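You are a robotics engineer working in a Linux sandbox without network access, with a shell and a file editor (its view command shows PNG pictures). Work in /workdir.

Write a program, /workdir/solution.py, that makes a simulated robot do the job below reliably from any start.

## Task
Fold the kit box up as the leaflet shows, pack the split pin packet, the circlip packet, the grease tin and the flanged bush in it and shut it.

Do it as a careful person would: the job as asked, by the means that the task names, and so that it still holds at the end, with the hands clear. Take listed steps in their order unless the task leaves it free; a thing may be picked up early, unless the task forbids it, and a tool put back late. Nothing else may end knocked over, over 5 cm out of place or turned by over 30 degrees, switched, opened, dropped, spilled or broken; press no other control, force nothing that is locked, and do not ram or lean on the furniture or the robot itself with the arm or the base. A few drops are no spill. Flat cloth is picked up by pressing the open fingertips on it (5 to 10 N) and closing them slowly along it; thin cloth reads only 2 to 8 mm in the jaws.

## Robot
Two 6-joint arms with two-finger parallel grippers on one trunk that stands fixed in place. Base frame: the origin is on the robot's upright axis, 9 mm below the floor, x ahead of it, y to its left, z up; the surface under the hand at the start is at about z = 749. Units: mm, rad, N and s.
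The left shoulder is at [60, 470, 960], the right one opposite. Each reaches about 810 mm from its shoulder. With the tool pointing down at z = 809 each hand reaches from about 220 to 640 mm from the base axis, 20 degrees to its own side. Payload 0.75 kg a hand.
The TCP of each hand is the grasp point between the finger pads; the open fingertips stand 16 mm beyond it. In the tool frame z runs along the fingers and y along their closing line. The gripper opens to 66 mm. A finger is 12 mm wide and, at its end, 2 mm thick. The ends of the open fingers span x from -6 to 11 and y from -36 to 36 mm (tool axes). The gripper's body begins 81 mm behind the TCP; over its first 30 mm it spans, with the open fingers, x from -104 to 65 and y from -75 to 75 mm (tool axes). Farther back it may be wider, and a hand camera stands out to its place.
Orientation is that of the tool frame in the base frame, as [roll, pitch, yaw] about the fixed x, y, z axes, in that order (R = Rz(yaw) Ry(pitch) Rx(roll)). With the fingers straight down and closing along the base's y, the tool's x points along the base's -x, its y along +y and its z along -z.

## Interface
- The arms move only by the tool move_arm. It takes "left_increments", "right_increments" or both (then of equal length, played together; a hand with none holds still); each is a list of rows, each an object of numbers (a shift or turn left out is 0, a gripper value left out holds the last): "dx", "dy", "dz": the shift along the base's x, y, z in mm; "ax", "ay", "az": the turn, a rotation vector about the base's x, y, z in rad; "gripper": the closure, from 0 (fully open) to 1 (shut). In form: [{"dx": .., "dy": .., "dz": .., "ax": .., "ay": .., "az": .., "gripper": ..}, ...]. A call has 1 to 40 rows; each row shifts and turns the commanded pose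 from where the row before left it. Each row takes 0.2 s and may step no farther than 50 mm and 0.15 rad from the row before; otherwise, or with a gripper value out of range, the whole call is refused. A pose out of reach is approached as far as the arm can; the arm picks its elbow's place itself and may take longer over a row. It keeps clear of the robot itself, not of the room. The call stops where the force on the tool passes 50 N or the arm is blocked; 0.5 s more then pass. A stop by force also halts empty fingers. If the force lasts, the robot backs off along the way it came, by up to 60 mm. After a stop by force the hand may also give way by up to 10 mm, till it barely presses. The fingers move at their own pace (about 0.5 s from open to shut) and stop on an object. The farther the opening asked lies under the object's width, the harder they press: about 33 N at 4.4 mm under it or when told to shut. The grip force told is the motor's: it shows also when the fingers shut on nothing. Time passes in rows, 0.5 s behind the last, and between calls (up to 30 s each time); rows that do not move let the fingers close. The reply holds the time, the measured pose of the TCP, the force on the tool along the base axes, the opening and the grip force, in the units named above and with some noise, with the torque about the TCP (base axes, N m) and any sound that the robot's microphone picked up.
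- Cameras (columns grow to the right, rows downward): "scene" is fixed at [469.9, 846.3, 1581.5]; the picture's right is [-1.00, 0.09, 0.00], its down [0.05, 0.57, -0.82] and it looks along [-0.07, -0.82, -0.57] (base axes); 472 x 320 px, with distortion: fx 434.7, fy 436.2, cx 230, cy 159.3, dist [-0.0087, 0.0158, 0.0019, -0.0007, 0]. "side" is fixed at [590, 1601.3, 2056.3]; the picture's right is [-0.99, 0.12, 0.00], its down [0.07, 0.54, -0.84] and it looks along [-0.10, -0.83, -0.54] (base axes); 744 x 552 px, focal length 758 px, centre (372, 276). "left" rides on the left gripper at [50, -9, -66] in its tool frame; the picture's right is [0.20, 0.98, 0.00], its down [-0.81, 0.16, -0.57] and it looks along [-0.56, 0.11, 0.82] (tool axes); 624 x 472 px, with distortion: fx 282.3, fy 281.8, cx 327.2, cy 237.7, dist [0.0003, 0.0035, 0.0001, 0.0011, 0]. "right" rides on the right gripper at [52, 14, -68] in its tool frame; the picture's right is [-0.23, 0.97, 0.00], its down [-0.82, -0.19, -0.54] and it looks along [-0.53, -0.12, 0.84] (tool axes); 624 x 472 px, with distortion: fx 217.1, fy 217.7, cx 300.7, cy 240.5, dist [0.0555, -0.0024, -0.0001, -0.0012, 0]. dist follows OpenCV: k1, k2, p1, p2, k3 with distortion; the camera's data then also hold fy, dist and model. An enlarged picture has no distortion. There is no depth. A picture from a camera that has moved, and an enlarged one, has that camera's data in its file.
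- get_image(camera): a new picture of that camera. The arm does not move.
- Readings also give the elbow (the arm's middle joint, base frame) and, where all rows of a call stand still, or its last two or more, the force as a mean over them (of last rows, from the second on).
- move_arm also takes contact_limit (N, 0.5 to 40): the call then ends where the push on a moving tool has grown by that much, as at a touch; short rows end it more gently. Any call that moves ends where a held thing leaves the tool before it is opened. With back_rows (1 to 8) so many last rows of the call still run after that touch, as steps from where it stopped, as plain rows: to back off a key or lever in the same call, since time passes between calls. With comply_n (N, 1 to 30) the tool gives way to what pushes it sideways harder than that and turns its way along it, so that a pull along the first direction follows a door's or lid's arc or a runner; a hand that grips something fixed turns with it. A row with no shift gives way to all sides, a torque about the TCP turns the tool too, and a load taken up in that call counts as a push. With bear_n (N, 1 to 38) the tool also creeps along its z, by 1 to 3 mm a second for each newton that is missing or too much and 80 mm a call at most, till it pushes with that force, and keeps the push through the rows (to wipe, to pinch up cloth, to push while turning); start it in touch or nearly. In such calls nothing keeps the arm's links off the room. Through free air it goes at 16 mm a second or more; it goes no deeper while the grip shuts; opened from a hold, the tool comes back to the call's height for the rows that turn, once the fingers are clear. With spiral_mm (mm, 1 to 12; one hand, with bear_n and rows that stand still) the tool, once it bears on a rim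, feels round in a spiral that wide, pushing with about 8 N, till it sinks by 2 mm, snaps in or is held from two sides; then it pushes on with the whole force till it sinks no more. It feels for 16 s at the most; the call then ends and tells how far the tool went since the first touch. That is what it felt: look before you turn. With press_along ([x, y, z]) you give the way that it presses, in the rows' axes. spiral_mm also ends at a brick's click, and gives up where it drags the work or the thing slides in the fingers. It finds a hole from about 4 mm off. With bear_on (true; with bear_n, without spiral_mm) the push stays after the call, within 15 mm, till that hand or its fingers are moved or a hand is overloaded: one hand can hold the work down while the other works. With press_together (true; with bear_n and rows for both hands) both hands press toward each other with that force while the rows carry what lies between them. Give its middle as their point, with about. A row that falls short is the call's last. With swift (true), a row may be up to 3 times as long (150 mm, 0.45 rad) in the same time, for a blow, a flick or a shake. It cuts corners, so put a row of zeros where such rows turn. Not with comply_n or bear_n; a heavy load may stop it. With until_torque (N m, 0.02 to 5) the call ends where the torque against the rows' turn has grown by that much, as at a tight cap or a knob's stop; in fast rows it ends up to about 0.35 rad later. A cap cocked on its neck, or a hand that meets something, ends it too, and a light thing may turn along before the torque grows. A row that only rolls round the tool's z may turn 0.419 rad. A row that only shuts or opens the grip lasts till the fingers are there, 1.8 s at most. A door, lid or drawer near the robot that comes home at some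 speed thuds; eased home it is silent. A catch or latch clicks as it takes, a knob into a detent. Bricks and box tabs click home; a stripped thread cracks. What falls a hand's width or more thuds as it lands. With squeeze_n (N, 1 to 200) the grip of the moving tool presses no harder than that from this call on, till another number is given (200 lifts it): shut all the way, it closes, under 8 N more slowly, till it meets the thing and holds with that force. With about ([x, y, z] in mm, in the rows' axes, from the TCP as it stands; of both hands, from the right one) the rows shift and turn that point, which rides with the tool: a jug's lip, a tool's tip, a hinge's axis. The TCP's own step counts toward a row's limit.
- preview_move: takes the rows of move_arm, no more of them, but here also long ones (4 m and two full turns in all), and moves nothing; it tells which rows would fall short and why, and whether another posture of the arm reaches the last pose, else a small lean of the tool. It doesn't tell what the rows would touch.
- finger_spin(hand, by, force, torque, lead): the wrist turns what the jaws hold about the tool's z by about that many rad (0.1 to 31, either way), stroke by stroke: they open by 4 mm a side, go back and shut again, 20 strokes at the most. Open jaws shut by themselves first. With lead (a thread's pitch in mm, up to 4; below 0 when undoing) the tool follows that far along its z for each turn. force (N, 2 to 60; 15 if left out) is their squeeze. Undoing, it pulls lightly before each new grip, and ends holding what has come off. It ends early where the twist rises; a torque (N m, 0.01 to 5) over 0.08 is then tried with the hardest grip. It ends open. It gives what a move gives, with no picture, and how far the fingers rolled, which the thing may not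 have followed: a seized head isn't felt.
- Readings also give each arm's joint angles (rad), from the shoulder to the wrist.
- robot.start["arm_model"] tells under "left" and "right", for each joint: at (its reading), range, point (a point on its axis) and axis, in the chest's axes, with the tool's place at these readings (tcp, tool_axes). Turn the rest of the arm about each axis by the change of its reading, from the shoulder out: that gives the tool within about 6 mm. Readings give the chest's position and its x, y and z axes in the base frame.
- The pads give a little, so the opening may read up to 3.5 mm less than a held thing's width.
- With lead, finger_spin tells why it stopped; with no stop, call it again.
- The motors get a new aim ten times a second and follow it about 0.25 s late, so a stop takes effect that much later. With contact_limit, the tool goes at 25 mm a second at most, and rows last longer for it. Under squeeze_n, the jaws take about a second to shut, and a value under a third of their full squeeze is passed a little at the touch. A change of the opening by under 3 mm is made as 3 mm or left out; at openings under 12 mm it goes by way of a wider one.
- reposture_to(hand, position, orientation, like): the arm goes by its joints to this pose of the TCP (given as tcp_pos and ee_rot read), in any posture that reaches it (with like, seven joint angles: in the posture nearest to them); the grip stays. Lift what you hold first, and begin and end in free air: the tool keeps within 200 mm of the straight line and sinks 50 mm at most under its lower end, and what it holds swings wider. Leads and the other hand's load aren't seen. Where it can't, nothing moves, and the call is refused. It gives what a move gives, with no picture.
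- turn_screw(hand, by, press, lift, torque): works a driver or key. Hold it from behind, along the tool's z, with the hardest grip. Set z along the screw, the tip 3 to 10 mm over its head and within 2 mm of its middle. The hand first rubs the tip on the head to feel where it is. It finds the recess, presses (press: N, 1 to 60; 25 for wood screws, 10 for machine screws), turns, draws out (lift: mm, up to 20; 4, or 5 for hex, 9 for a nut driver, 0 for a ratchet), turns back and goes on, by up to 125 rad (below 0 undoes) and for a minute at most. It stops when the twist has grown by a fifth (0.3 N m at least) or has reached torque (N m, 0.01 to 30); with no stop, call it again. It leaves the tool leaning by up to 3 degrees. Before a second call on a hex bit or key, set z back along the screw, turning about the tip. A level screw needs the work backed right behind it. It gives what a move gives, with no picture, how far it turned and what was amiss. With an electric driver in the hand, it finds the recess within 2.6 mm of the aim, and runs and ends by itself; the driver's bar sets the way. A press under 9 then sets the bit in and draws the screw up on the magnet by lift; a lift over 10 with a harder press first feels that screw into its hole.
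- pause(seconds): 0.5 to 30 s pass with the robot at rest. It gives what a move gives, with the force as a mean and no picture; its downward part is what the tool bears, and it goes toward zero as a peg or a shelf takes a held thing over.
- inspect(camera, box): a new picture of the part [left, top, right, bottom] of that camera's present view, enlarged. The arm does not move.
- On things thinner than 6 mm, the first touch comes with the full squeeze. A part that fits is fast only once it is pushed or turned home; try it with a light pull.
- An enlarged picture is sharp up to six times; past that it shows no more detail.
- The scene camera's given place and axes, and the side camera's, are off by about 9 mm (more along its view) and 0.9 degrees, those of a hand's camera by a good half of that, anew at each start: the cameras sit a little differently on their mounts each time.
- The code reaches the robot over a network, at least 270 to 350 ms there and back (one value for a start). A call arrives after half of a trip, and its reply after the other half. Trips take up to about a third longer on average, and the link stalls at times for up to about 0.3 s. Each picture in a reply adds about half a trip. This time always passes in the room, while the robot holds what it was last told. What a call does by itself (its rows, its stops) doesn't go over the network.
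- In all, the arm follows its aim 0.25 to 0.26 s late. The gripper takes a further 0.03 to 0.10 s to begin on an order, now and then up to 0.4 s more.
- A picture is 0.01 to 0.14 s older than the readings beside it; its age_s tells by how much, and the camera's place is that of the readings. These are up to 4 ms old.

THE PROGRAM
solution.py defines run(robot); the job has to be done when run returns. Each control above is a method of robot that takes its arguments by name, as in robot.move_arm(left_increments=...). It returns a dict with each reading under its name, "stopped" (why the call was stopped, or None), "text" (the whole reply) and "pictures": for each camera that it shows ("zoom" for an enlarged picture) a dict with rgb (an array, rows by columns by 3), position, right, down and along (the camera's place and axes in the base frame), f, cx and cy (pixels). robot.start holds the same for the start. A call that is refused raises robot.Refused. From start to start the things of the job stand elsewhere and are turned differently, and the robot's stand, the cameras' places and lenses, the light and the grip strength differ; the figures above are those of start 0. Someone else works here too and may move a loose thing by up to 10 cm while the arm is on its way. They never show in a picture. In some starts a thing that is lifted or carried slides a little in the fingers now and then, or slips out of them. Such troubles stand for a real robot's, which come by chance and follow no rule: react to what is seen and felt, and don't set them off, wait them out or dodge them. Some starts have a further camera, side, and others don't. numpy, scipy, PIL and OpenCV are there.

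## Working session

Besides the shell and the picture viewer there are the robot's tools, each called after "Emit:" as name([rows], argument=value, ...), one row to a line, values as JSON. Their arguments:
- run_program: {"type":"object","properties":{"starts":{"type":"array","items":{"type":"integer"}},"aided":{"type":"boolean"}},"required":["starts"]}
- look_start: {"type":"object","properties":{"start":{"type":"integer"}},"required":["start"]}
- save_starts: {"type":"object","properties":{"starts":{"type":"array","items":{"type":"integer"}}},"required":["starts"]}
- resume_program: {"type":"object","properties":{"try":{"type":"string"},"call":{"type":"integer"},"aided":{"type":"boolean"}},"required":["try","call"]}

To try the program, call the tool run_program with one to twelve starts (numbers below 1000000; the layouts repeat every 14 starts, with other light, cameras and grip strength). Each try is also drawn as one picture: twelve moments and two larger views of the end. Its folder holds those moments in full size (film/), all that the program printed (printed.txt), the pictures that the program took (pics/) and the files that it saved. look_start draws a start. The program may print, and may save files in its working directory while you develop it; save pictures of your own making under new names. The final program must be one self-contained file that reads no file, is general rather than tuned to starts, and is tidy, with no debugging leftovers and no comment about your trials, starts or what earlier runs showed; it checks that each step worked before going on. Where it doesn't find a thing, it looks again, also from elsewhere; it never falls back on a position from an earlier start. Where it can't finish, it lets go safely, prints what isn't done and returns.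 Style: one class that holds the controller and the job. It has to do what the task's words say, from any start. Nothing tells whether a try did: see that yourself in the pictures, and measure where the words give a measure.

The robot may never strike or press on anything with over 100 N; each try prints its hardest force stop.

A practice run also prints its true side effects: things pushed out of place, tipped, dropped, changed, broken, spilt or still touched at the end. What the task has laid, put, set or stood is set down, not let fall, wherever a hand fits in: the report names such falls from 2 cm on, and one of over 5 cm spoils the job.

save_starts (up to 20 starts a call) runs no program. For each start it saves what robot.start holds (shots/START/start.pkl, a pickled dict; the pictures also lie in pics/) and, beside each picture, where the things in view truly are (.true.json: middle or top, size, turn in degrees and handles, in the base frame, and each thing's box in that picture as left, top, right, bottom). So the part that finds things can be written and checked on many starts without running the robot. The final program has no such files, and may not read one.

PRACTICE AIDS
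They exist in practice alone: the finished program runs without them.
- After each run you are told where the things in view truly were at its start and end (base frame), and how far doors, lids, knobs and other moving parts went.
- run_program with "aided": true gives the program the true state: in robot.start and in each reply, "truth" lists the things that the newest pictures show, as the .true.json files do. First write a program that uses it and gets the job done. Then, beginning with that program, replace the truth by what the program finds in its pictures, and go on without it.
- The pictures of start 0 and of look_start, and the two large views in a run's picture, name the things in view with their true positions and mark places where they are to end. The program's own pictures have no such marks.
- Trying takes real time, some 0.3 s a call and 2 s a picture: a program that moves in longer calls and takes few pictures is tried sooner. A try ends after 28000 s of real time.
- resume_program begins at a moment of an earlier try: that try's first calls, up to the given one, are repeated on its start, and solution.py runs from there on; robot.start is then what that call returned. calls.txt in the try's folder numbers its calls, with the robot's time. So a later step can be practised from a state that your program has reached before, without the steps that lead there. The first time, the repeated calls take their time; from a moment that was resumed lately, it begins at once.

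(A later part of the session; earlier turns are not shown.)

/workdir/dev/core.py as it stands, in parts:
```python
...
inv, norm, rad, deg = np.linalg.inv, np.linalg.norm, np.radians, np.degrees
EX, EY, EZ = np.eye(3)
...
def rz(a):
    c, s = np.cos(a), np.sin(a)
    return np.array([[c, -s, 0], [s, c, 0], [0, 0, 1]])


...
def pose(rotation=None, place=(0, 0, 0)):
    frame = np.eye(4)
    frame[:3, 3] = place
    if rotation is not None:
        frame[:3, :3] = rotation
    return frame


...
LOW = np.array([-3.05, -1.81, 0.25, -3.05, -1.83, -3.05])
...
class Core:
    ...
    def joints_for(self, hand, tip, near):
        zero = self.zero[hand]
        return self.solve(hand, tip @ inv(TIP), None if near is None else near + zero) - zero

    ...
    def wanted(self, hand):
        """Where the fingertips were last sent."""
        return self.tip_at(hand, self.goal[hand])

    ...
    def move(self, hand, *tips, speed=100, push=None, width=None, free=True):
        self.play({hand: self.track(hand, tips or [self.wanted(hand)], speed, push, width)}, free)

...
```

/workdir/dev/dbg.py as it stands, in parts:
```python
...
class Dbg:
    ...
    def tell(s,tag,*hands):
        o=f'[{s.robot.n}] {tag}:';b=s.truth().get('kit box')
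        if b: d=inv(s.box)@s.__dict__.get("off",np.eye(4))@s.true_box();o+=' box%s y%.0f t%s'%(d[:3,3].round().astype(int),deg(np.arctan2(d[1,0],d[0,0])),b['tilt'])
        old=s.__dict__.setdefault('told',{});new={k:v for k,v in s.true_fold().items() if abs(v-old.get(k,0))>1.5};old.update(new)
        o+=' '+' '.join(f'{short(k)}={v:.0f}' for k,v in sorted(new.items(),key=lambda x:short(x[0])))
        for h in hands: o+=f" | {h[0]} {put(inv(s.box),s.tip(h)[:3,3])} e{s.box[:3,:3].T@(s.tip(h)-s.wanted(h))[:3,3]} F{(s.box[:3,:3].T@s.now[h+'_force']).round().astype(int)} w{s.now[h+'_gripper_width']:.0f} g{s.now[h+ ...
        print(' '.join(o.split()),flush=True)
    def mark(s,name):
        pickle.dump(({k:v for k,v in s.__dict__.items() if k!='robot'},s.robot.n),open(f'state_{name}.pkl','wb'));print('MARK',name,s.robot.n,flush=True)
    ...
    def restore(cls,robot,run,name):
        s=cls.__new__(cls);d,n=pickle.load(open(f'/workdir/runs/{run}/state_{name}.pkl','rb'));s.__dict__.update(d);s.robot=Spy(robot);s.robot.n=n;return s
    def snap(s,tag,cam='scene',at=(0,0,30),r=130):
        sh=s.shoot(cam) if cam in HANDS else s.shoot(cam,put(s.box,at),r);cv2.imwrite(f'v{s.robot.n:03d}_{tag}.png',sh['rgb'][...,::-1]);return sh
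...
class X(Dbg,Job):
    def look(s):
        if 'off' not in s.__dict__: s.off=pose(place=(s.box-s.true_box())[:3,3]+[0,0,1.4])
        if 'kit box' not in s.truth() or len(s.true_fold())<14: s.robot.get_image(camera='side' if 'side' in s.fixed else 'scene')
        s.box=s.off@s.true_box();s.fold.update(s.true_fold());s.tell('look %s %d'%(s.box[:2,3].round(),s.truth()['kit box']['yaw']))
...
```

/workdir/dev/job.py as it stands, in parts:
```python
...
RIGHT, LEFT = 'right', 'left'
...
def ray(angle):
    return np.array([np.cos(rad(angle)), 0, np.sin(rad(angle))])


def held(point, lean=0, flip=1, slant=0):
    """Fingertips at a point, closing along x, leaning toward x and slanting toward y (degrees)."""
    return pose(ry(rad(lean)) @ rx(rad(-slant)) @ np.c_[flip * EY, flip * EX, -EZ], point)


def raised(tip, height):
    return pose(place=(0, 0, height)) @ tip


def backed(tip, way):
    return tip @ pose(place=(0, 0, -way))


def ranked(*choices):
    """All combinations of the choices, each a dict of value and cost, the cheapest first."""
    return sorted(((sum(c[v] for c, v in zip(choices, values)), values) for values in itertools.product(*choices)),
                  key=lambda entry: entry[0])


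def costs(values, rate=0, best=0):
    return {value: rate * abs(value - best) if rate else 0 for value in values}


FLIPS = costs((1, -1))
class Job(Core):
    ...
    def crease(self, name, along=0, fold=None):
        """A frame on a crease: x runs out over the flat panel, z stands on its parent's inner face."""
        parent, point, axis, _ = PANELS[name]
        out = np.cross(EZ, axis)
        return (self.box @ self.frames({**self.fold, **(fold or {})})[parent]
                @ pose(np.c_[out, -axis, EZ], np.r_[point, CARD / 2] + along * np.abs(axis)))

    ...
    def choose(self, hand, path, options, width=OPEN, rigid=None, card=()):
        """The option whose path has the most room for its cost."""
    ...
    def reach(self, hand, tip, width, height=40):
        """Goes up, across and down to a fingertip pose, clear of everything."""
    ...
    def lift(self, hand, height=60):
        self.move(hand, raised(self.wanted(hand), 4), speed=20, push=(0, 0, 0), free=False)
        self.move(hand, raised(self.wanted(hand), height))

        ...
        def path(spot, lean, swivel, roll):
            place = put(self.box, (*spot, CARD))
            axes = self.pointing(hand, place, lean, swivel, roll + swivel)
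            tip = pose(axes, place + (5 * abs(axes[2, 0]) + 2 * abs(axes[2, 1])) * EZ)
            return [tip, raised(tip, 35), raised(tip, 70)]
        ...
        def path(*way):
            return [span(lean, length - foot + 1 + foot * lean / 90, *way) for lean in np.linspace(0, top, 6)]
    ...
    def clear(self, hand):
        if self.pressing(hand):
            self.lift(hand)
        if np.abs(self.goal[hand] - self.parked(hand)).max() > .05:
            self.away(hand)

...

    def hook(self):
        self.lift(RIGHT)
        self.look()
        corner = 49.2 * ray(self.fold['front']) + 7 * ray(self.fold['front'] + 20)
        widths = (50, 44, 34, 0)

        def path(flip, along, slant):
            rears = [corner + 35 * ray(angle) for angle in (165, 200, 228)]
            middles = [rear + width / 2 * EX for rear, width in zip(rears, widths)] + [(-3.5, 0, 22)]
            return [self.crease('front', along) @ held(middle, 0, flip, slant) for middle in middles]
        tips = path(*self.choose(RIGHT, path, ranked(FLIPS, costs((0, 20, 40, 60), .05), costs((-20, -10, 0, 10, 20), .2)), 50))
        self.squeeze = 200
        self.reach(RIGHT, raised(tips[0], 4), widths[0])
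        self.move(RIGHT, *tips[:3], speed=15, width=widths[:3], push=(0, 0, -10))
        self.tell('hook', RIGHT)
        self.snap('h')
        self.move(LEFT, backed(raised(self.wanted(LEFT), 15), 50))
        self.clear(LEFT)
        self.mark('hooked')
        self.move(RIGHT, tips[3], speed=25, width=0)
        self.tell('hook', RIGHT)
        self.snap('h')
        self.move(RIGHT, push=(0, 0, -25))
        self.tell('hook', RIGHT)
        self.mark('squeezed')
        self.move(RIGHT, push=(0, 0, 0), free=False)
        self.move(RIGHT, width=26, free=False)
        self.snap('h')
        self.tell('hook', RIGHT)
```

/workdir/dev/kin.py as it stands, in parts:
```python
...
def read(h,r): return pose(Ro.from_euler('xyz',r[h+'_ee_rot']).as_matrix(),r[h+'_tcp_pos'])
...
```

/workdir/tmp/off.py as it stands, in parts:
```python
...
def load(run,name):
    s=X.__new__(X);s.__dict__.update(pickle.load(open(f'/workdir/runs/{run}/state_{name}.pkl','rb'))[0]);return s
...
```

```bash
cd /workdir && cat v.sh; cat tmp/mont.py; cat tmp/off.py; ls runs/042_start2 runs/042_start2/film; tail -20 runs/042_start2/printed.txt
```

```text
#!/bin/bash
# montage of the newest run's v*.png (or given dir / glob): v.sh [n] [scale] [dir] [glob]
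d=${3:-$(ls -d runs/* | sort | tail -1)}
python3 tmp/mont.py tmp/m.png ${1:-3} ${2:-1} $d/${4:-v*.png}
import sys
from PIL import Image, ImageDraw
def mont(fs,out,n=3,s=1.0,label=True):
    ims=[Image.open(f).convert('RGB') for f in fs]
    ims=[im.resize((int(im.size[0]*s),int(im.size[1]*s)),Image.LANCZOS) for im in ims]
    w=max(i.size[0] for i in ims);h=max(i.size[1] for i in ims)
    W=Image.new('RGB',(w*n,h*((len(ims)+n-1)//n)))
    for i,im in enumerate(ims):
        W.paste(im,((i%n)*w,(i//n)*h))
        if label: ImageDraw.Draw(W).text(((i%n)*w+3,(i//n)*h+3),fs[i].replace('runs/','').replace('pics/','')[-40:],fill=(255,255,0))
    W.save(out)
if __name__=='__main__':
    mont(sys.argv[4:],sys.argv[1],int(sys.argv[2]),float(sys.argv[3]))
import sys;sys.path[:0]=['/workdir/dev']
from dbg import *
def load(run,name):
    s=X.__new__(X);s.__dict__.update(pickle.load(open(f'/workdir/runs/{run}/state_{name}.pkl','rb'))[0]);return s
np.set_printoptions(precision=2)
runs/042_start2:
calls.txt
film
film.png
lag.pkl
pics
printed.txt
solution.py
state_hooked.pkl
state_pushed.pkl
v250_h.png
v257_h.png

runs/042_start2/film:
00_537s.png
01_537s.png
02_566s.png
03_566s.png
04_566s.png
05_566s.png
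06_598s.png
07_598s.png
08_598s.png
09_598s.png
10_598s.png
11_598s.png
  choose l (1, -80, 35, 0) limits 8
  choose r ((20, 40), 25, 60, 0) card 4
[240] front: box[0 0 0] y-0 t0 Lfe=93 Ls=78 Rfe=93 Rs=78 front=91 inner=81 top=11 | l [-79.4 -8.6 75.9] e[ 0.6 4.3 11.3] F[-2 -9 9] w66 g0
MARK pushed 240
[243] look [ 398. -188.] -133: box[0 0 0] y-0 t0 inner=85
  choose r (-1, 55, 20) limits 3
[249] hook: box[-2 1 0] y-0 t0 Lfe=91 Ls=80 Rfe=91 Rs=80 inner=97 | r [ 53. -57.9 47.4] e[-2. -3.3 4.1] F[ 3 -2 10] w37 g0
MARK hooked 255
[257] hook: box[-3 -1 0] y1 t0 Rs=82 inner=105 top=13 | r [ 52.7 -57.9 43.2] e[-2.3 -4. 6.9] F[ 4 -1 15] w32 g0
ERROR RuntimeError('a move fell short (stopped in row 5 (right hand): the held thing left the tool; the commanded pose is now the measured one)') [('run', 6), ('hook', 354), ('move', 302), ('play', 43), ('play', 263)]
```

```bash
cd /workdir && python3 tmp/mont.py tmp/m.png 2 1 runs/042_start2/v*.png runs/042_start2/film/11_598s.png
```

```text
(no output)
```

View /workdir/tmp/m.png

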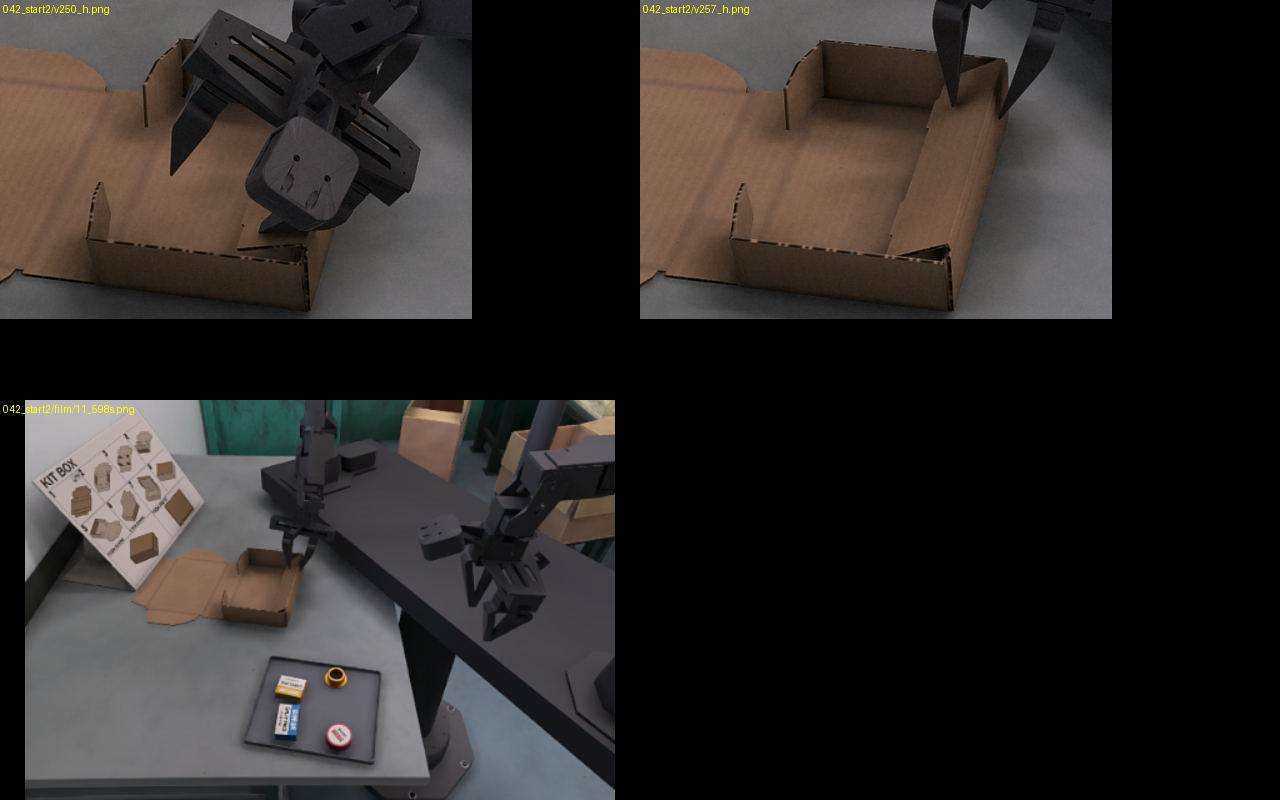

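```bash
cd /workdir && cat > solution.py <<'E'
import sys;sys.path[:0]=['/workdir/dev']
from dbg import *
@guarded
def run(robot):
    s=X.restore(robot,'042_start2','hooked')
    s.look()
    corner = 49.2 * ray(s.fold['front']) + 7 * ray(s.fold['front'] + 20)
    at=lambda p,lean=0: s.crease('front',55)@held(p,lean,-1,20)
    print(s.width)
    w=s.width[R]
    s.move(R,at(corner+30*ray(205)+w/2*EX,4),at(corner+35*ray(228)+w/2*EX),speed=15,push=(0,0,-10))
    s.tell('a',R);s.snap('a')
    s.move(R,at((-3.5,0,22)),speed=25,width=0)
    s.tell('b',R);s.snap('b')
    s.mark('shut')
    s.move(R,push=(0,0,-25))
    s.tell('c',R)
    s.mark('squeezed')
    s.move(R, push=(0, 0, 0), free=False)
    s.move(R, width=26, free=False)
    s.snap('d');s.tell('d',R)
E
```

```text
(no output)
```

Emit:
resume_program(try="042_start2", call=255, aided=true)

```text
start 2: the program ran to its end; ended at 593 s after 1 calls; force stops 0; side effects: kit box inner is still touched; picture: runs/044_start2/film.png
truly, at the start (base frame, mm): kit box middle [290.0, -85.0, 749.0], turned -145.0 degrees; split pin packet middle [535.0, 150.0, 761.0], turned 52.0 degrees; kit box inside top [291.0, -86.0, 751.0], turned -145.0 degrees; circlip packet middle [494.0, 91.0, 761.0], turned -48.0 degrees; grease tin middle [477.0, 223.0, 760.0], turned 92.0 degrees; flanged bush middle [405.0, 114.0, 760.0], turned 146.0 degrees; kit box back wall middle [345.0, -164.0, 749.0], turned to -0.0 degrees (shut 90.0, open 0.0); kit box left side middle [393.0, -12.0, 749.0], turned to 0.0 degrees (shut 90.0, open 0.0); kit box left back ear middle [448.0, -91.0, 749.0], turned to 0.0 degrees (shut 90.0, open 0.0); kit box front wall middle [234.0, -6.0, 749.0], turned to -0.0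 degrees (shut 90.0, open 0.0); kit box left front ear middle [337.0, 67.0, 749.0], turned to -0.0 degrees (shut 90.0, open 0.0); kit box wall top middle [218.0, 17.0, 749.0], turned to -0.0 degrees (shut 90.0, open 0.0); kit box lid middle [397.0, -238.0, 749.0], turned to -0.0 degrees (shut 90.0, open 0.0); kit box right side middle [186.0, -157.0, 749.0], turned to 0.0 degrees (shut 90.0, open 0.0); kit box right back ear middle [242.0, -236.0, 749.0], turned to 0.0 degrees (shut 90.0, open 0.0); kit box left lid wing middle [494.0, -174.0, 749.0], turned to 0.0 degrees (shut 90.0, open 0.0)
truly, at the end (base frame, mm): kit box middle [395.0, -188.0, 749.0], turned -132.0 degrees; split pin packet middle [535.0, 150.0, 761.0], turned 52.0 degrees; kit box inside top [396.0, -189.0, 751.0], turned -132.0 degrees; circlip packet middle [494.0, 91.0, 761.0], turned -48.0 degrees; grease tin middle [477.0, 223.0, 760.0], turned 92.0 degrees; flanged bush middle [405.0, 114.0, 760.0], turned 146.0 degrees; kit box right front ear middle [294.0, -199.0, 778.0], turned to 91.3 degrees (shut 90.0, open 0.0); kit box wall top middle [343.0, -141.0, 802.0], turned to 10.3 degrees (shut 90.0, open 0.0); kit box inner wall middle [360.0, -156.0, 796.0], turned to 99.8 degrees (shut 90.0, open 0.0); kit box front wall middle [342.0, -140.0, 774.0], turned to 90.7 degrees (shut 90.0, open 0.0); kit box right side middle [324.0, -266.0, 774.0], turned to 81.1 degrees (shut 90.0, open 0.0); kit box right back ear middle [396.0, -296.0, 778.0], turned to 78.9 degrees (shut 90.0, open 0.0); kit box left front ear middle [396.0, -86.0, 778.0], turned to 91.3 degrees (shut 90.0, open 0.0); kit box back wall middle [466.0, -253.0, 749.0], turned to 0.0 degrees (shut 90.0, open 0.0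); kit box left side middle [466.0, -110.0, 774.0], turned to 81.1 degrees (shut 90.0, open 0.0); kit box left back ear middle [502.0, -179.0, 778.0], turned to 80.3 degrees (shut 90.0, open 0.0)
truly, parts that move: kit box back wall turns from 90 (shut) to 0 (open) degrees: -0 at the start, -0 to -0 on the way, 0 at the end; kit box left side turns from 90 (shut) to 0 (open) degrees: 0 at the start, 0 to 81.1 on the way, 81.1 at the end; kit box left back ear turns from 90 (shut) to 0 (open) degrees: 0 at the start, 0 to 80.3 on the way, 80.3 at the end; kit box front wall turns from 90 (shut) to 0 (open) degrees: -0 at the start, -0 to 91.1 on the way, 90.7 at the end; kit box left front ear turns from 90 (shut) to 0 (open) degrees: -0 at the start, -0 to 93.4 on the way, 91.3 at the end; kit box wall top turns from 90 (shut) to 0 (open) degrees: -0 at the start, -0 to 10.9 on the way, 10.3 at the end; kit box lid turns from 90 (shut) to 0 (open) degrees: -0 at the start, -0 to -0 on the way, -0 at the end; kit box right side turns from 90 (shut) to 0 (open) degrees: 0 at the start, 0 to 81.1 on the way, 81.1 at the end
[256] look [ 400. -186.] -132: box[0 0 0] y0 t0 inner=100
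{'left': np.float64(66.0), 'right': np.float64(37.51725718275271)}
ERROR RuntimeError('the right hand cannot reach') [('run', 11), ('move', 302), ('track', 291)]
```

```bash
cd /workdir && cat > tmp/a.py <<'E'
from off import *
s=load('042_start2','hooked')
print(s.goal, s.shoulder)
corner = 49.2 * ray(s.fold['front']) + 7 * ray(s.fold['front'] + 20)
for flip in (1,-1):
  for sl in (-20,0,20):
    at=lambda p,lean=0: s.crease('front',55)@held(p,lean,flip,sl)
    print(flip,sl,s.joints_for(R,at(corner),None),s.joints_for(R,at((-3.5,0,22)),None))
E
cd tmp && python3 a.py
```

```text
{'left': array([-0.55, -0.2 ,  1.85, -0.  ,  1.45, -0.  ]), 'right': array([ 0.95,  0.26,  2.28, -0.72,  0.39, -2.33])} {'left': array([ 59.9, 470. , 959.9]), 'right': array([  59.9, -470. ,  959.9])}
1 -20 [0.84 0.57 1.61 0.02 1.33 0.08] [0.84 0.64 1.62 0.02 1.25 0.08]
1 0 [0.85 0.36 1.94 0.01 0.87 0.09] [0.85 0.43 1.96 0.01 0.77 0.09]
1 20 [ 0.86  0.21  2.25 -0.04  0.36  0.14] [ 0.86  0.31  2.26 -0.06  0.25  0.16]
-1 -20 [ 0.85  0.55  1.65  0.02  1.32 -3.06] [ 0.84  0.62  1.66  0.02  1.24 -3.06]
-1 0 [ 0.85  0.33  1.98  0.01  0.85 -3.05] [ 0.85  0.41  1.99  0.01  0.76 -3.05]
-1 20 [ 0.86  0.2   2.28 -0.04  0.34 -3.  ] [ 0.86  0.3   2.29 -0.07  0.23 -2.97]
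```

```bash
cd /workdir && python3 - <<'E'
import pickle
d=pickle.load(open('shots/2/start.pkl','rb'))
print(d['arm_model']['right']['range'])
E
sed -i 's/^    s.look()$/    s.look();LOW[5]=-3.12/' solution.py
```

```text
[[-3.05433, 3.05433], [-1.81514, 1.22173], [0.0, 0.0], [0.03491, 3.10669], [-3.05433, 3.05433], [-1.8326, 2.19911], [-3.05433, 3.05433]]
```

Emit:
resume_program(try="042_start2", call=255, aided=true)

```text
start 2: the program ran to its end; ended at 605 s after 9 calls; force stops 0; side effects: kit box front is still touched; kit box inner is still touched; picture: runs/045_start2/film.png
truly, at the start (base frame, mm): kit box middle [290.0, -85.0, 749.0], turned -145.0 degrees; split pin packet middle [535.0, 150.0, 761.0], turned 52.0 degrees; kit box inside top [291.0, -86.0, 751.0], turned -145.0 degrees; circlip packet middle [494.0, 91.0, 761.0], turned -48.0 degrees; grease tin middle [477.0, 223.0, 760.0], turned 92.0 degrees; flanged bush middle [405.0, 114.0, 760.0], turned 146.0 degrees; kit box back wall middle [345.0, -164.0, 749.0], turned to -0.0 degrees (shut 90.0, open 0.0); kit box left side middle [393.0, -12.0, 749.0], turned to 0.0 degrees (shut 90.0, open 0.0); kit box left back ear middle [448.0, -91.0, 749.0], turned to 0.0 degrees (shut 90.0, open 0.0); kit box front wall middle [234.0, -6.0, 749.0], turned to -0.0 degrees (shut 90.0, open 0.0); kit box left front ear middle [337.0, 67.0, 749.0], turned to -0.0 degrees (shut 90.0, open 0.0); kit box wall top middle [218.0, 17.0, 749.0], turned to -0.0 degrees (shut 90.0, open 0.0); kit box lid middle [397.0, -238.0, 749.0], turned to -0.0 degrees (shut 90.0, open 0.0); kit box right side middle [186.0, -157.0, 749.0], turned to 0.0 degrees (shut 90.0, open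 0.0); kit box right back ear middle [242.0, -236.0, 749.0], turned to 0.0 degrees (shut 90.0, open 0.0); kit box left lid wing middle [494.0, -174.0, 749.0], turned to 0.0 degrees (shut 90.0, open 0.0)
truly, at the end (base frame, mm): kit box middle [390.0, -183.0, 749.0], turned -134.0 degrees; split pin packet middle [535.0, 150.0, 761.0], turned 52.0 degrees; kit box inside top [391.0, -184.0, 751.0], turned -134.0 degrees; circlip packet middle [494.0, 91.0, 761.0], turned -48.0 degrees; grease tin middle [477.0, 223.0, 760.0], turned 92.0 degrees; flanged bush middle [405.0, 114.0, 760.0], turned 146.0 degrees; kit box inner wall middle [349.0, -144.0, 783.0], turned to 109.5 degrees (shut 90.0, open 0.0); kit box wall top middle [339.0, -134.0, 801.0], turned to 40.4 degrees (shut 90.0, open 0.0); kit box front wall middle [338.0, -133.0, 774.0], turned to 88.4 degrees (shut 90.0, open 0.0); kit box right side middle [319.0, -257.0, 774.0], turned to 87.3 degrees (shut 90.0, open 0.0); kit box right back ear middle [391.0, -288.0, 775.0], turned to 78.6 degrees (shut 90.0, open 0.0); kit box left front ear middle [391.0, -82.0, 775.0], turned to 89.4 degrees (shut 90.0, open 0.0); kit box back wall middle [459.0, -249.0, 749.0], turned to -0.1 degrees (shut 90.0, open 0.0); kit box left side middle [461.0, -109.0, 774.0], turned to 87.3 degrees (shut 90.0, open 0.0); kit box left back ear middle [495.0, -179.0, 775.0], turned to 80.1 degrees (shut 90.0, open 0.0); kit box right lid wing middle [447.0, -398.0, 750.0], turned to 0.7 degrees (shut 90.0, open 0.0)
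truly, parts that move: kit box back wall turns from 90 (shut) to 0 (open) degrees: -0 at the start, -0.6 to -0 on the way, -0.1 at the end; kit box left side turns from 90 (shut) to 0 (open) degrees: 0 at the start, 0 to 87.4 on the way, 87.3 at the end; kit box left back ear turns from 90 (shut) to 0 (open) degrees: 0 at the start, 0 to 80.3 on the way, 80.1 at the end; kit box front wall turns from 90 (shut) to 0 (open) degrees: -0 at the start, -0 to 90.7 on the way, 88.4 at the end; kit box left front ear turns from 90 (shut) to 0 (open) degrees: -0 at the start, -0 to 91.3 on the way, 89.4 at the end; kit box wall top turns from 90 (shut) to 0 (open) degrees: -0 at the start, -0 to 54.3 on the way, 40.4 at the end; kit box lid turns from 90 (shut) to 0 (open) degrees: -0 at the start, -0 to -0 on the way, -0 at the end; kit box right side turns from 90 (shut) to 0 (open) degrees: 0 at the start, 0 to 87.4 on the way, 87.3 at the end
[256] look [ 400. -186.] -132: box[0 0 0] y0 t0 inner=100
{'left': np.float64(66.0), 'right': np.float64(37.51725718275271)}
[257] a: box[-1 0 0] y0 t0 Ls=83 Rs=83 inner=107 top=17 | r [ 53.2 -60.8 42.2] e[-1.8 2.9 11. ] F[ 6 0 27] w37 g1
[259] b: box[-2 -3 0] y-1 t0 Lfe=90 Ls=84 Rfe=90 Rs=84 front=90 inner=116 top=25 | r [ 51.9 -64.3 36.1] e[-3.1 3.7 12.6] F[11 1 34] w24 g32
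MARK shut 260
[261] c: box[-2 -3 0] y-1 t0 Ls=86 Rs=86 inner=121 top=38 | r [ 51.7 -67.9 31.7] e[-3.3 0.1 8.2] F[-4 0 31] w16 g31
MARK squeezed 261
[264] d: box[ 0 -7 0] y-2 t0 inner=110 top=40 | r [ 53.7 -68.5 26.1] e[-1.3 -0.5 2.6] F[-1 -2 4] w26 g1
```

```bash
cd /workdir && ./v.sh 3 1 && python3 -c "
import pickle
d=pickle.load(open('shots/2/start.pkl','rb'))" && tail -12 runs/045_start2/calls.txt | cut -c1-200
```

```text
253 590.3 s move_arm
254 591.4 s move_arm
255 592.4 s move_arm
256 592.7 s get_image
257 596.7 s move_arm
258 597.0 s inspect
259 598.9 s move_arm
260 599.2 s inspect
261 600.8 s move_arm
262 602.2 s move_arm
263 603.9 s move_arm
264 604.2 s inspect
```

View /workdir/tmp/m.png

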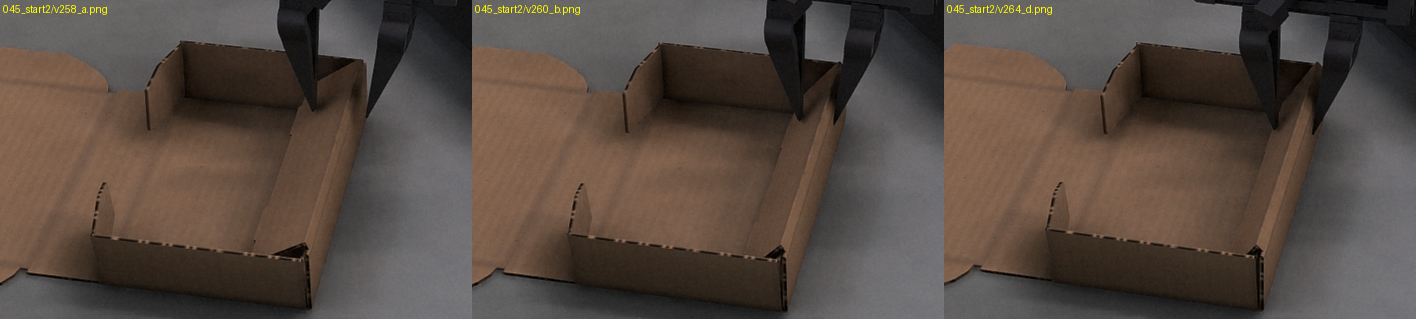

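```bash
cd /workdir && cat > solution.py <<'E'
import sys;sys.path[:0]=['/workdir/dev']
from dbg import *
@guarded
def run(robot):
    s=X.restore(robot,'045_start2','squeezed')
    LOW[5]=-3.12
    s.move(R, push=(0, 0, 0), free=False)
    s.tell('a',R)
    s.look()
    at=lambda p,lean=0: s.crease('front',55)@held(p,lean,-1,20)
    s.move(R, at((-3.5,0,24)),width=26, free=False)
    s.move(R, at((-9,0,22)),speed=15, free=False)
    s.tell('b',R)
    s.move(R, at((-9,0,12)),speed=15, free=False)
    s.tell('c',R)
    s.move(R,at((-3.5,0,12)),speed=25,width=0,free=False)
    s.tell('d',R);s.snap('b')
    s.mark('shut')
    s.move(R,push=(0,0,-25))
    s.tell('e',R)
    s.mark('squeezed')
    s.move(R, push=(0, 0, 0), free=False)
    s.move(R, width=30, free=False)
    s.snap('d');s.tell('f',R)
E
```

```text
(no output)
```

Emit:
resume_program(try="045_start2", call=261, aided=true)

```text
start 2: the program ran to its end; ended at 615 s after 11 calls; force stops 0; side effects: kit box inner is still touched; picture: runs/046_start2/film.png
truly, at the start (base frame, mm): kit box middle [290.0, -85.0, 749.0], turned -145.0 degrees; split pin packet middle [535.0, 150.0, 761.0], turned 52.0 degrees; kit box inside top [291.0, -86.0, 751.0], turned -145.0 degrees; circlip packet middle [494.0, 91.0, 761.0], turned -48.0 degrees; grease tin middle [477.0, 223.0, 760.0], turned 92.0 degrees; flanged bush middle [405.0, 114.0, 760.0], turned 146.0 degrees; kit box back wall middle [345.0, -164.0, 749.0], turned to -0.0 degrees (shut 90.0, open 0.0); kit box left side middle [393.0, -12.0, 749.0], turned to 0.0 degrees (shut 90.0, open 0.0); kit box left back ear middle [448.0, -91.0, 749.0], turned to 0.0 degrees (shut 90.0, open 0.0); kit box front wall middle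 [234.0, -6.0, 749.0], turned to -0.0 degrees (shut 90.0, open 0.0); kit box left front ear middle [337.0, 67.0, 749.0], turned to -0.0 degrees (shut 90.0, open 0.0); kit box wall top middle [218.0, 17.0, 749.0], turned to -0.0 degrees (shut 90.0, open 0.0); kit box lid middle [397.0, -238.0, 749.0], turned to -0.0 degrees (shut 90.0, open 0.0); kit box right side middle [186.0, -157.0, 749.0], turned to 0.0 degrees (shut 90.0, open 0.0); kit box right back ear middle [242.0, -236.0, 749.0], turned to 0.0 degrees (shut 90.0, open 0.0); kit box left lid wing middle [494.0, -174.0, 749.0], turned to 0.0 degrees (shut 90.0, open 0.0)
truly, at the end (base frame, mm): kit box middle [388.0, -182.0, 749.0], turned -135.0 degrees; split pin packet middle [535.0, 150.0, 761.0], turned 52.0 degrees; kit box inside top [389.0, -183.0, 751.0], turned -135.0 degrees; circlip packet middle [494.0, 91.0, 761.0], turned -48.0 degrees; grease tin middle [477.0, 223.0, 760.0], turned 92.0 degrees; flanged bush middle [405.0, 114.0, 760.0], turned 146.0 degrees; kit box inner wall middle [348.0, -142.0, 782.0], turned to 107.7 degrees (shut 90.0, open 0.0); kit box front wall middle [337.0, -131.0, 774.0], turned to 88.4 degrees (shut 90.0, open 0.0); kit box right side middle [316.0, -254.0, 774.0], turned to 87.6 degrees (shut 90.0, open 0.0); kit box wall top middle [338.0, -132.0, 801.0], turned to 45.4 degrees (shut 90.0, open 0.0); kit box right back ear middle [387.0, -287.0, 775.0], turned to 78.6 degrees (shut 90.0, open 0.0); kit box left front ear middle [392.0, -81.0, 775.0], turned to 89.4 degrees (shut 90.0, open 0.0); kit box back wall middle [456.0, -250.0, 749.0], turned to 0.0 degrees (shut 90.0, open 0.0); kit box left side middle [461.0, -109.0, 774.0], turned to 87.6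 degrees (shut 90.0, open 0.0); kit box left back ear middle [493.0, -180.0, 775.0], turned to 80.0 degrees (shut 90.0, open 0.0); kit box right lid wing middle [441.0, -398.0, 750.0], turned to 0.7 degrees (shut 90.0, open 0.0)
truly, parts that move: kit box back wall turns from 90 (shut) to 0 (open) degrees: -0 at the start, -1.4 to 0.3 on the way, 0 at the end; kit box left side turns from 90 (shut) to 0 (open) degrees: 0 at the start, 0 to 87.8 on the way, 87.6 at the end; kit box left back ear turns from 90 (shut) to 0 (open) degrees: 0 at the start, 0 to 80.3 on the way, 80 at the end; kit box front wall turns from 90 (shut) to 0 (open) degrees: -0 at the start, -0 to 90.7 on the way, 88.4 at the end; kit box left front ear turns from 90 (shut) to 0 (open) degrees: -0 at the start, -0 to 90 on the way, 89.4 at the end; kit box wall top turns from 90 (shut) to 0 (open) degrees: -0 at the start, -0 to 59 on the way, 45.4 at the end; kit box lid turns from 90 (shut) to 0 (open) degrees: -0 at the start, -0 to -0 on the way, -0 at the end; kit box right side turns from 90 (shut) to 0 (open) degrees: 0 at the start, 0 to 87.8 on the way, 87.6 at the end
[262] a: box[-1 -3 1] y-1 t0 inner=124 top=54 | r [ 53.1 -71.7 27.9] e[-1.9 -3.7 4.4] F[ 1 -3 8] w8 g32
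[263] look [ 398. -183.] -133: box[0 0 0] y-0 t1
[265] b: box[-2 -2 -1] y-1 t0 inner=109 top=40 | r [ 52.8 -62.3 25.8] e[-2.2 0.2 2.3] F[ 0 -1 2] w27 g1
[266] c: box[-2 -2 -1] y-1 t0 inner=113 | r [ 53.3 -62. 17.1] e[-1.7 0.5 3.6] F[-1 0 3] w26 g1
[267] d: box[-1 3 1] y-1 t1 inner=123 top=57 | r [ 54.4 -65. 15.6] e[-0.6 3. 2.1] F[0 2 4] w8 g32
MARK shut 268
[269] e: box[0 3 1] y-1 t1 inner=121 top=59 | r [ 55.4 -64.7 15.4] e[0.4 3.3 1.9] F[-6 2 21] w8 g32
MARK squeezed 269
[272] f: box[ 1 -6 -1] y-2 t0 inner=108 top=45 | r [ 56. -65.4 13.8] e[1. 2.6 0.3] F[2 1 2] w30 g0
```

```bash
cd /workdir && cat > solution.py <<'E'
import sys;sys.path[:0]=['/workdir/dev']
from dbg import *
@guarded
def run(robot):
    s=X.restore(robot,'046_start2','squeezed')
    LOW[5]=-3.12
    s.move(R, push=(0, 0, 0), free=False)
    s.move(R, width=40, free=False)
    s.move(R,raised(s.wanted(R),70))
    s.look();s.snap('a');s.mark('free')
    corner = 49.2 * ray(s.fold['front']) + 7 * ray(s.fold['front'] + s.fold['top'])
    at=lambda p: s.crease('front',20)@pose(rz(np.pi/2),p)@held((0,0,0),0,1,0)
    s.reach(R,at(corner+(-2,0,7)),40)
    s.move(R,at(corner+(-2,0,1.5)),speed=15,push=(0,0,-15))
    s.tell('b',R);s.snap('b')
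    for f in (25,32,38):
        s.move(R,push=(0,0,-f))
        s.tell('e',R)
    s.mark('pressed');s.snap('c')
    s.lift(R,30)
    s.snap('d');s.tell('f',R)
E
```

```text
(no output)
```

Emit:
resume_program(try="046_start2", call=269, aided=true)

```text
start 2: the program ran to its end; ended at 638 s after 19 calls; force stops 0; side effects: kit box front is still touched; kit box inner is still touched; kit box flap is still touched; kit box right side is still touched; picture: runs/047_start2/film.png
truly, at the start (base frame, mm): kit box middle [290.0, -85.0, 749.0], turned -145.0 degrees; split pin packet middle [535.0, 150.0, 761.0], turned 52.0 degrees; kit box inside top [291.0, -86.0, 751.0], turned -145.0 degrees; circlip packet middle [494.0, 91.0, 761.0], turned -48.0 degrees; grease tin middle [477.0, 223.0, 760.0], turned 92.0 degrees; flanged bush middle [405.0, 114.0, 760.0], turned 146.0 degrees; kit box back wall middle [345.0, -164.0, 749.0], turned to -0.0 degrees (shut 90.0, open 0.0); kit box left side middle [393.0, -12.0, 749.0], turned to 0.0 degrees (shut 90.0, open 0.0); kit box left back ear middle [448.0, -91.0, 749.0], turned to 0.0 degrees (shut 90.0, open 0.0); kit box front wall middle [234.0, -6.0, 749.0], turned to -0.0 degrees (shut 90.0, open 0.0); kit box left front ear middle [337.0, 67.0, 749.0], turned to -0.0 degrees (shut 90.0, open 0.0); kit box wall top middle [218.0, 17.0, 749.0], turned to -0.0 degrees (shut 90.0, open 0.0); kit box lid middle [397.0, -238.0, 749.0], turned to -0.0 degrees (shut 90.0, open 0.0); kit box right side middle [186.0, -157.0, 749.0], turned to 0.0 degrees (shut 90.0, open 0.0); kit box right back ear middle [242.0, -236.0, 749.0], turned to 0.0 degrees (shut 90.0, open 0.0);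 kit box left lid wing middle [494.0, -174.0, 749.0], turned to 0.0 degrees (shut 90.0, open 0.0)
truly, at the end (base frame, mm): kit box middle [353.0, -211.0, 870.0], turned 158.0 degrees; split pin packet middle [535.0, 150.0, 761.0], turned 52.0 degrees; circlip packet middle [494.0, 91.0, 761.0], turned -48.0 degrees; grease tin middle [477.0, 223.0, 760.0], turned 92.0 degrees; flanged bush middle [405.0, 114.0, 760.0], turned 146.0 degrees; kit box right front ear middle [316.0, -127.0, 920.0], turned to 89.4 degrees (shut 90.0, open 0.0); kit box right side middle [262.0, -178.0, 913.0], turned to 85.6 degrees (shut 90.0, open 0.0); kit box inner wall middle [379.0, -169.0, 912.0], turned to 106.4 degrees (shut 90.0, open 0.0); kit box front wall middle [385.0, -150.0, 905.0], turned to 88.8 degrees (shut 90.0, open 0.0); kit box wall top middle [387.0, -158.0, 931.0], turned to 38.8 degrees (shut 90.0, open 0.0); kit box right back ear middle [258.0, -255.0, 899.0], turned to 78.6 degrees (shut 90.0, open 0.0); kit box left front ear middle [451.0, -181.0, 892.0], turned to 89.4 degrees (shut 90.0, open 0.0); kit box back wall middle [315.0, -298.0, 855.0], turned to -1.3 degrees (shut 90.0, open 0.0); kit box left side middle [450.0, -254.0, 874.0], turned to 85.6 degrees (shut 90.0, open 0.0); kit box left back ear middle [397.0, -310.0, 871.0], turned to 80.0 degrees (shut 90.0, open 0.0); kit box right lid wing middle [172.0, -340.0, 861.0], turned to -0.4 degrees (shut 90.0, open 0.0)
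truly, parts that move: kit box back wall turns from 90 (shut) to 0 (open) degrees: -0 at the start, -2.2 to 6.3 on the way, -1.3 at the end; kit box left side turns from 90 (shut) to 0 (open) degrees: 0 at the start, 0 to 88.2 on the way, 85.6 at the end; kit box left back ear turns from 90 (shut) to 0 (open) degrees: 0 at the start, 0 to 80.1 on the way, 80 at the end; kit box front wall turns from 90 (shut) to 0 (open) degrees: -0 at the start, -0 to 90.6 on the way, 88.8 at the end; kit box left front ear turns from 90 (shut) to 0 (open) degrees: -0 at the start, -0 to 89.4 on the way, 89.4 at the end; kit box wall top turns from 90 (shut) to 0 (open) degrees: -0 at the start, -0 to 59.1 on the way, 38.8 at the end; kit box lid turns from 90 (shut) to 0 (open) degrees: -0 at the start, -0.5 to 0.1 on the way, -0 at the end; kit box right side turns from 90 (shut) to 0 (open) degrees: 0 at the start, 0 to 88.2 on the way, 85.6 at the end
[273] look [ 388. -174.] -135: box[0 0 0] y-0 t3 front=86 inner=97 top=39
MARK free 274
[280] b: box[54 7 18] y-68 t9 Ls=88 Rs=88 back=2 front=87 inner=107 | r [ 25.7 -68.7 46.9] e[ 5.7 0.8 -10.9] F[-2 0 1] w41 g2
[282] e: box[59 8 9] y-67 t9 | r [ 31.7 -68.5 35.8] e[ 11.7 0.9 -22. ] F[-1 -1 1] w41 g2
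[283] e: box[61 7 1] y-67 t10 Rw=2 back=4 | r [ 33.6 -68.8 29.3] e[ 13.6 0.6 -28.6] F[-5 0 1] w41 g4
[284] e: box[62 5 -7] y-67 t12 Ls=86 Rs=86 Rw=0 back=6 front=89 | r [ 35. -69.7 23.3] e[ 15. -0.3 -34.5] F[-8 -1 1] w42 g5
MARK pressed 284
[288] f: box[46 4 55] y-67 t14 back=-1 | r [ 20.2 -70. 90.4] e[ 0.2 -0.6 -1.4] F[ 0 0 -3] w41 g3
```

```bash
cd /workdir && python3 - <<'E'
s=open('solution.py').read()
s=s.replace("    s.move(R, width=40, free=False)\n","    s.move(R, width=30, free=False)\n    s.move(R, pose(place=s.box[:3,1]*16)@s.wanted(R),width=62,speed=20, free=False)\n")
open('solution.py','w').write(s)
E
```

```text
(no output)
```

Emit:
resume_program(try="046_start2", call=269, aided=true)

```text
start 2: the program ran to its end; ended at 640 s after 20 calls; force stops 0; side effects: none; picture: runs/048_start2/film.png
truly, at the start (base frame, mm): kit box middle [290.0, -85.0, 749.0], turned -145.0 degrees; split pin packet middle [535.0, 150.0, 761.0], turned 52.0 degrees; kit box inside top [291.0, -86.0, 751.0], turned -145.0 degrees; circlip packet middle [494.0, 91.0, 761.0], turned -48.0 degrees; grease tin middle [477.0, 223.0, 760.0], turned 92.0 degrees; flanged bush middle [405.0, 114.0, 760.0], turned 146.0 degrees; kit box back wall middle [345.0, -164.0, 749.0], turned to -0.0 degrees (shut 90.0, open 0.0); kit box left side middle [393.0, -12.0, 749.0], turned to 0.0 degrees (shut 90.0, open 0.0); kit box left back ear middle [448.0, -91.0, 749.0], turned to 0.0 degrees (shut 90.0, open 0.0); kit box front wall middle [234.0, -6.0, 749.0], turned to -0.0 degrees (shut 90.0, open 0.0); kit box left front ear middle [337.0, 67.0, 749.0], turned to -0.0 degrees (shut 90.0, open 0.0); kit box wall top middle [218.0, 17.0,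 749.0], turned to -0.0 degrees (shut 90.0, open 0.0); kit box lid middle [397.0, -238.0, 749.0], turned to -0.0 degrees (shut 90.0, open 0.0); kit box right side middle [186.0, -157.0, 749.0], turned to 0.0 degrees (shut 90.0, open 0.0); kit box right back ear middle [242.0, -236.0, 749.0], turned to 0.0 degrees (shut 90.0, open 0.0); kit box left lid wing middle [494.0, -174.0, 749.0], turned to 0.0 degrees (shut 90.0, open 0.0)
truly, at the end (base frame, mm): kit box middle [398.0, -211.0, 749.0], turned -134.0 degrees; split pin packet middle [535.0, 150.0, 761.0], turned 52.0 degrees; kit box inside top [400.0, -212.0, 751.0], turned -134.0 degrees; circlip packet middle [494.0, 91.0, 761.0], turned -48.0 degrees; grease tin middle [477.0, 223.0, 760.0], turned 92.0 degrees; flanged bush middle [405.0, 114.0, 760.0], turned 146.0 degrees; kit box inner wall middle [324.0, -140.0, 796.0], turned to 71.6 degrees (shut 90.0, open 0.0); kit box wall top middle [314.0, -130.0, 775.0], turned to 31.4 degrees (shut 90.0, open 0.0); kit box front wall middle [331.0, -146.0, 761.0], turned to 27.7 degrees (shut 90.0, open 0.0); kit box right front ear middle [292.0, -216.0, 778.0], turned to 79.6 degrees (shut 90.0, open 0.0); kit box left front ear middle [398.0, -104.0, 778.0], turned to 79.0 degrees (shut 90.0, open 0.0); kit box right side middle [325.0, -287.0, 774.0], turned to 79.9 degrees (shut 90.0, open 0.0); kit box left side middle [471.0, -134.0, 774.0], turned to 80.3 degrees (shut 90.0, open 0.0); kit box right back ear middle [397.0, -319.0, 778.0], turned to 78.5 degrees (shut 90.0, open 0.0); kit box left back ear middle [506.0, -204.0, 778.0], turned to 80.0 degrees (shut 90.0, open 0.0); kit box back wall middle [468.0, -277.0, 749.0], turned to -0.0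 degrees (shut 90.0, open 0.0)
truly, parts that move: kit box back wall turns from 90 (shut) to 0 (open) degrees: -0 at the start, -4.7 to 0.2 on the way, -0 at the end; kit box left side turns from 90 (shut) to 0 (open) degrees: 0 at the start, 0 to 87.8 on the way, 80.3 at the end; kit box left back ear turns from 90 (shut) to 0 (open) degrees: 0 at the start, 0 to 80.1 on the way, 80 at the end; kit box front wall turns from 90 (shut) to 0 (open) degrees: -0 at the start, -0 to 90.5 on the way, 27.7 at the end; kit box left front ear turns from 90 (shut) to 0 (open) degrees: -0 at the start, -0 to 80.9 on the way, 79 at the end; kit box wall top turns from 90 (shut) to 0 (open) degrees: -0 at the start, -0 to 59 on the way, 31.4 at the end; kit box lid turns from 90 (shut) to 0 (open) degrees: -0 at the start, -0.5 to -0 on the way, -0.3 at the end; kit box right side turns from 90 (shut) to 0 (open) degrees: 0 at the start, 0 to 87.8 on the way, 79.9 at the end
[274] look [ 409. -192.] -134: box[0 0 0] y-0 t0 Ls=82 Rfe=80 Rs=81 front=52 inner=71 top=31
MARK free 275
[281] b: box[7 7 0] y-0 t0 Lfe=79 front=35 inner=80 top=35 | r [ 26.5 -104.4 41.5] e[ 6.5 -3.9 -7.3] F[-1 -3 4] w40 g0
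[283] e: box[12 8 1] y1 t1 Rfe=78 front=23 inner=84 top=38 | r [ 32.3 -109.9 32.7] e[ 12.3 -9.4 -16.1] F[-3 -6 6] w40 g1
[284] e: box[19 8 1] y1 t1 Rfe=80 front=12 inner=93 top=42 | r [ 39.4 -112.5 23.5] e[ 19.4 -12. -25.4] F[ 0 -6 5] w40 g0
[285] e: box[23 10 6] y2 t5 back=-5 front=8 inner=95 | r [ 45. -112.9 17.3] e[ 25. -12.4 -31.5] F[-1 -5 4] w40 g0
MARK pressed 285
[289] f: box[16 7 0] y-0 t0 back=-0 front=28 inner=72 top=31 | r [ 21. -101.2 81.4] e[ 1. -0.7 -1.4] F[ 0 0 -2] w40 g0
```

```bash
cd /workdir
python3 - <<'E'
s=open('dev/job.py').read()
i=s.index('    def hook(self):')
s=s[:i]+'''    def hook(self):
        self.lift(RIGHT)
        self.look()
        width = 28
        outside = (49.2 * ray(self.fold['front']))[0] + 7

        def path(flip, along, slant, twist):
            return [self.crease('front', along) @ pose(rz(rad(twist))) @ held(middle, 0, flip, slant)
                    for middle in ((outside - width / 2, 0, 56), (1 - width / 2, 0, 30), (-3.5, 0, 14))]
        options = ranked(FLIPS, costs((0, 20, 40, 60, 75), .05), costs((-20, -10, 0, 10, 20), .2), costs((0, 8, -8), .3))
        tips = path(*self.choose(RIGHT, path, options, width))
        self.squeeze = 200
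        self.reach(RIGHT, raised(tips[0], 6), width)
        self.move(RIGHT, tips[0], speed=10, push=(0, 0, -14))
        self.tell('hook', RIGHT)
        self.move(RIGHT, tips[1], speed=10, push=(0, 0, -18))
        self.tell('hook', RIGHT)
        self.snap('h')
        self.move(LEFT, backed(raised(self.wanted(LEFT), 15), 50))
        self.clear(LEFT)
        self.mark('hooked')
        self.move(RIGHT, tips[2], speed=25, width=0)
        self.tell('hook', RIGHT)
        self.snap('h')
        self.move(RIGHT, push=(0, 0, -25))
        self.tell('hook', RIGHT)
        self.mark('squeezed')
        self.move(RIGHT, push=(0, 0, 0), free=False)
        self.tell('hook', RIGHT)
        self.move(RIGHT, width=26, free=False)
        self.snap('h')
        self.tell('hook', RIGHT)
'''
open('dev/job.py','w').write(s)
E
cat > solution.py <<'E'
import sys;sys.path[:0]=['/workdir/dev']
from dbg import *
@guarded
def run(robot):
    s=X.restore(robot,'042_start2','pushed')
    s.hook();s.mark('rolled')
E
```

```text
(no output)
```

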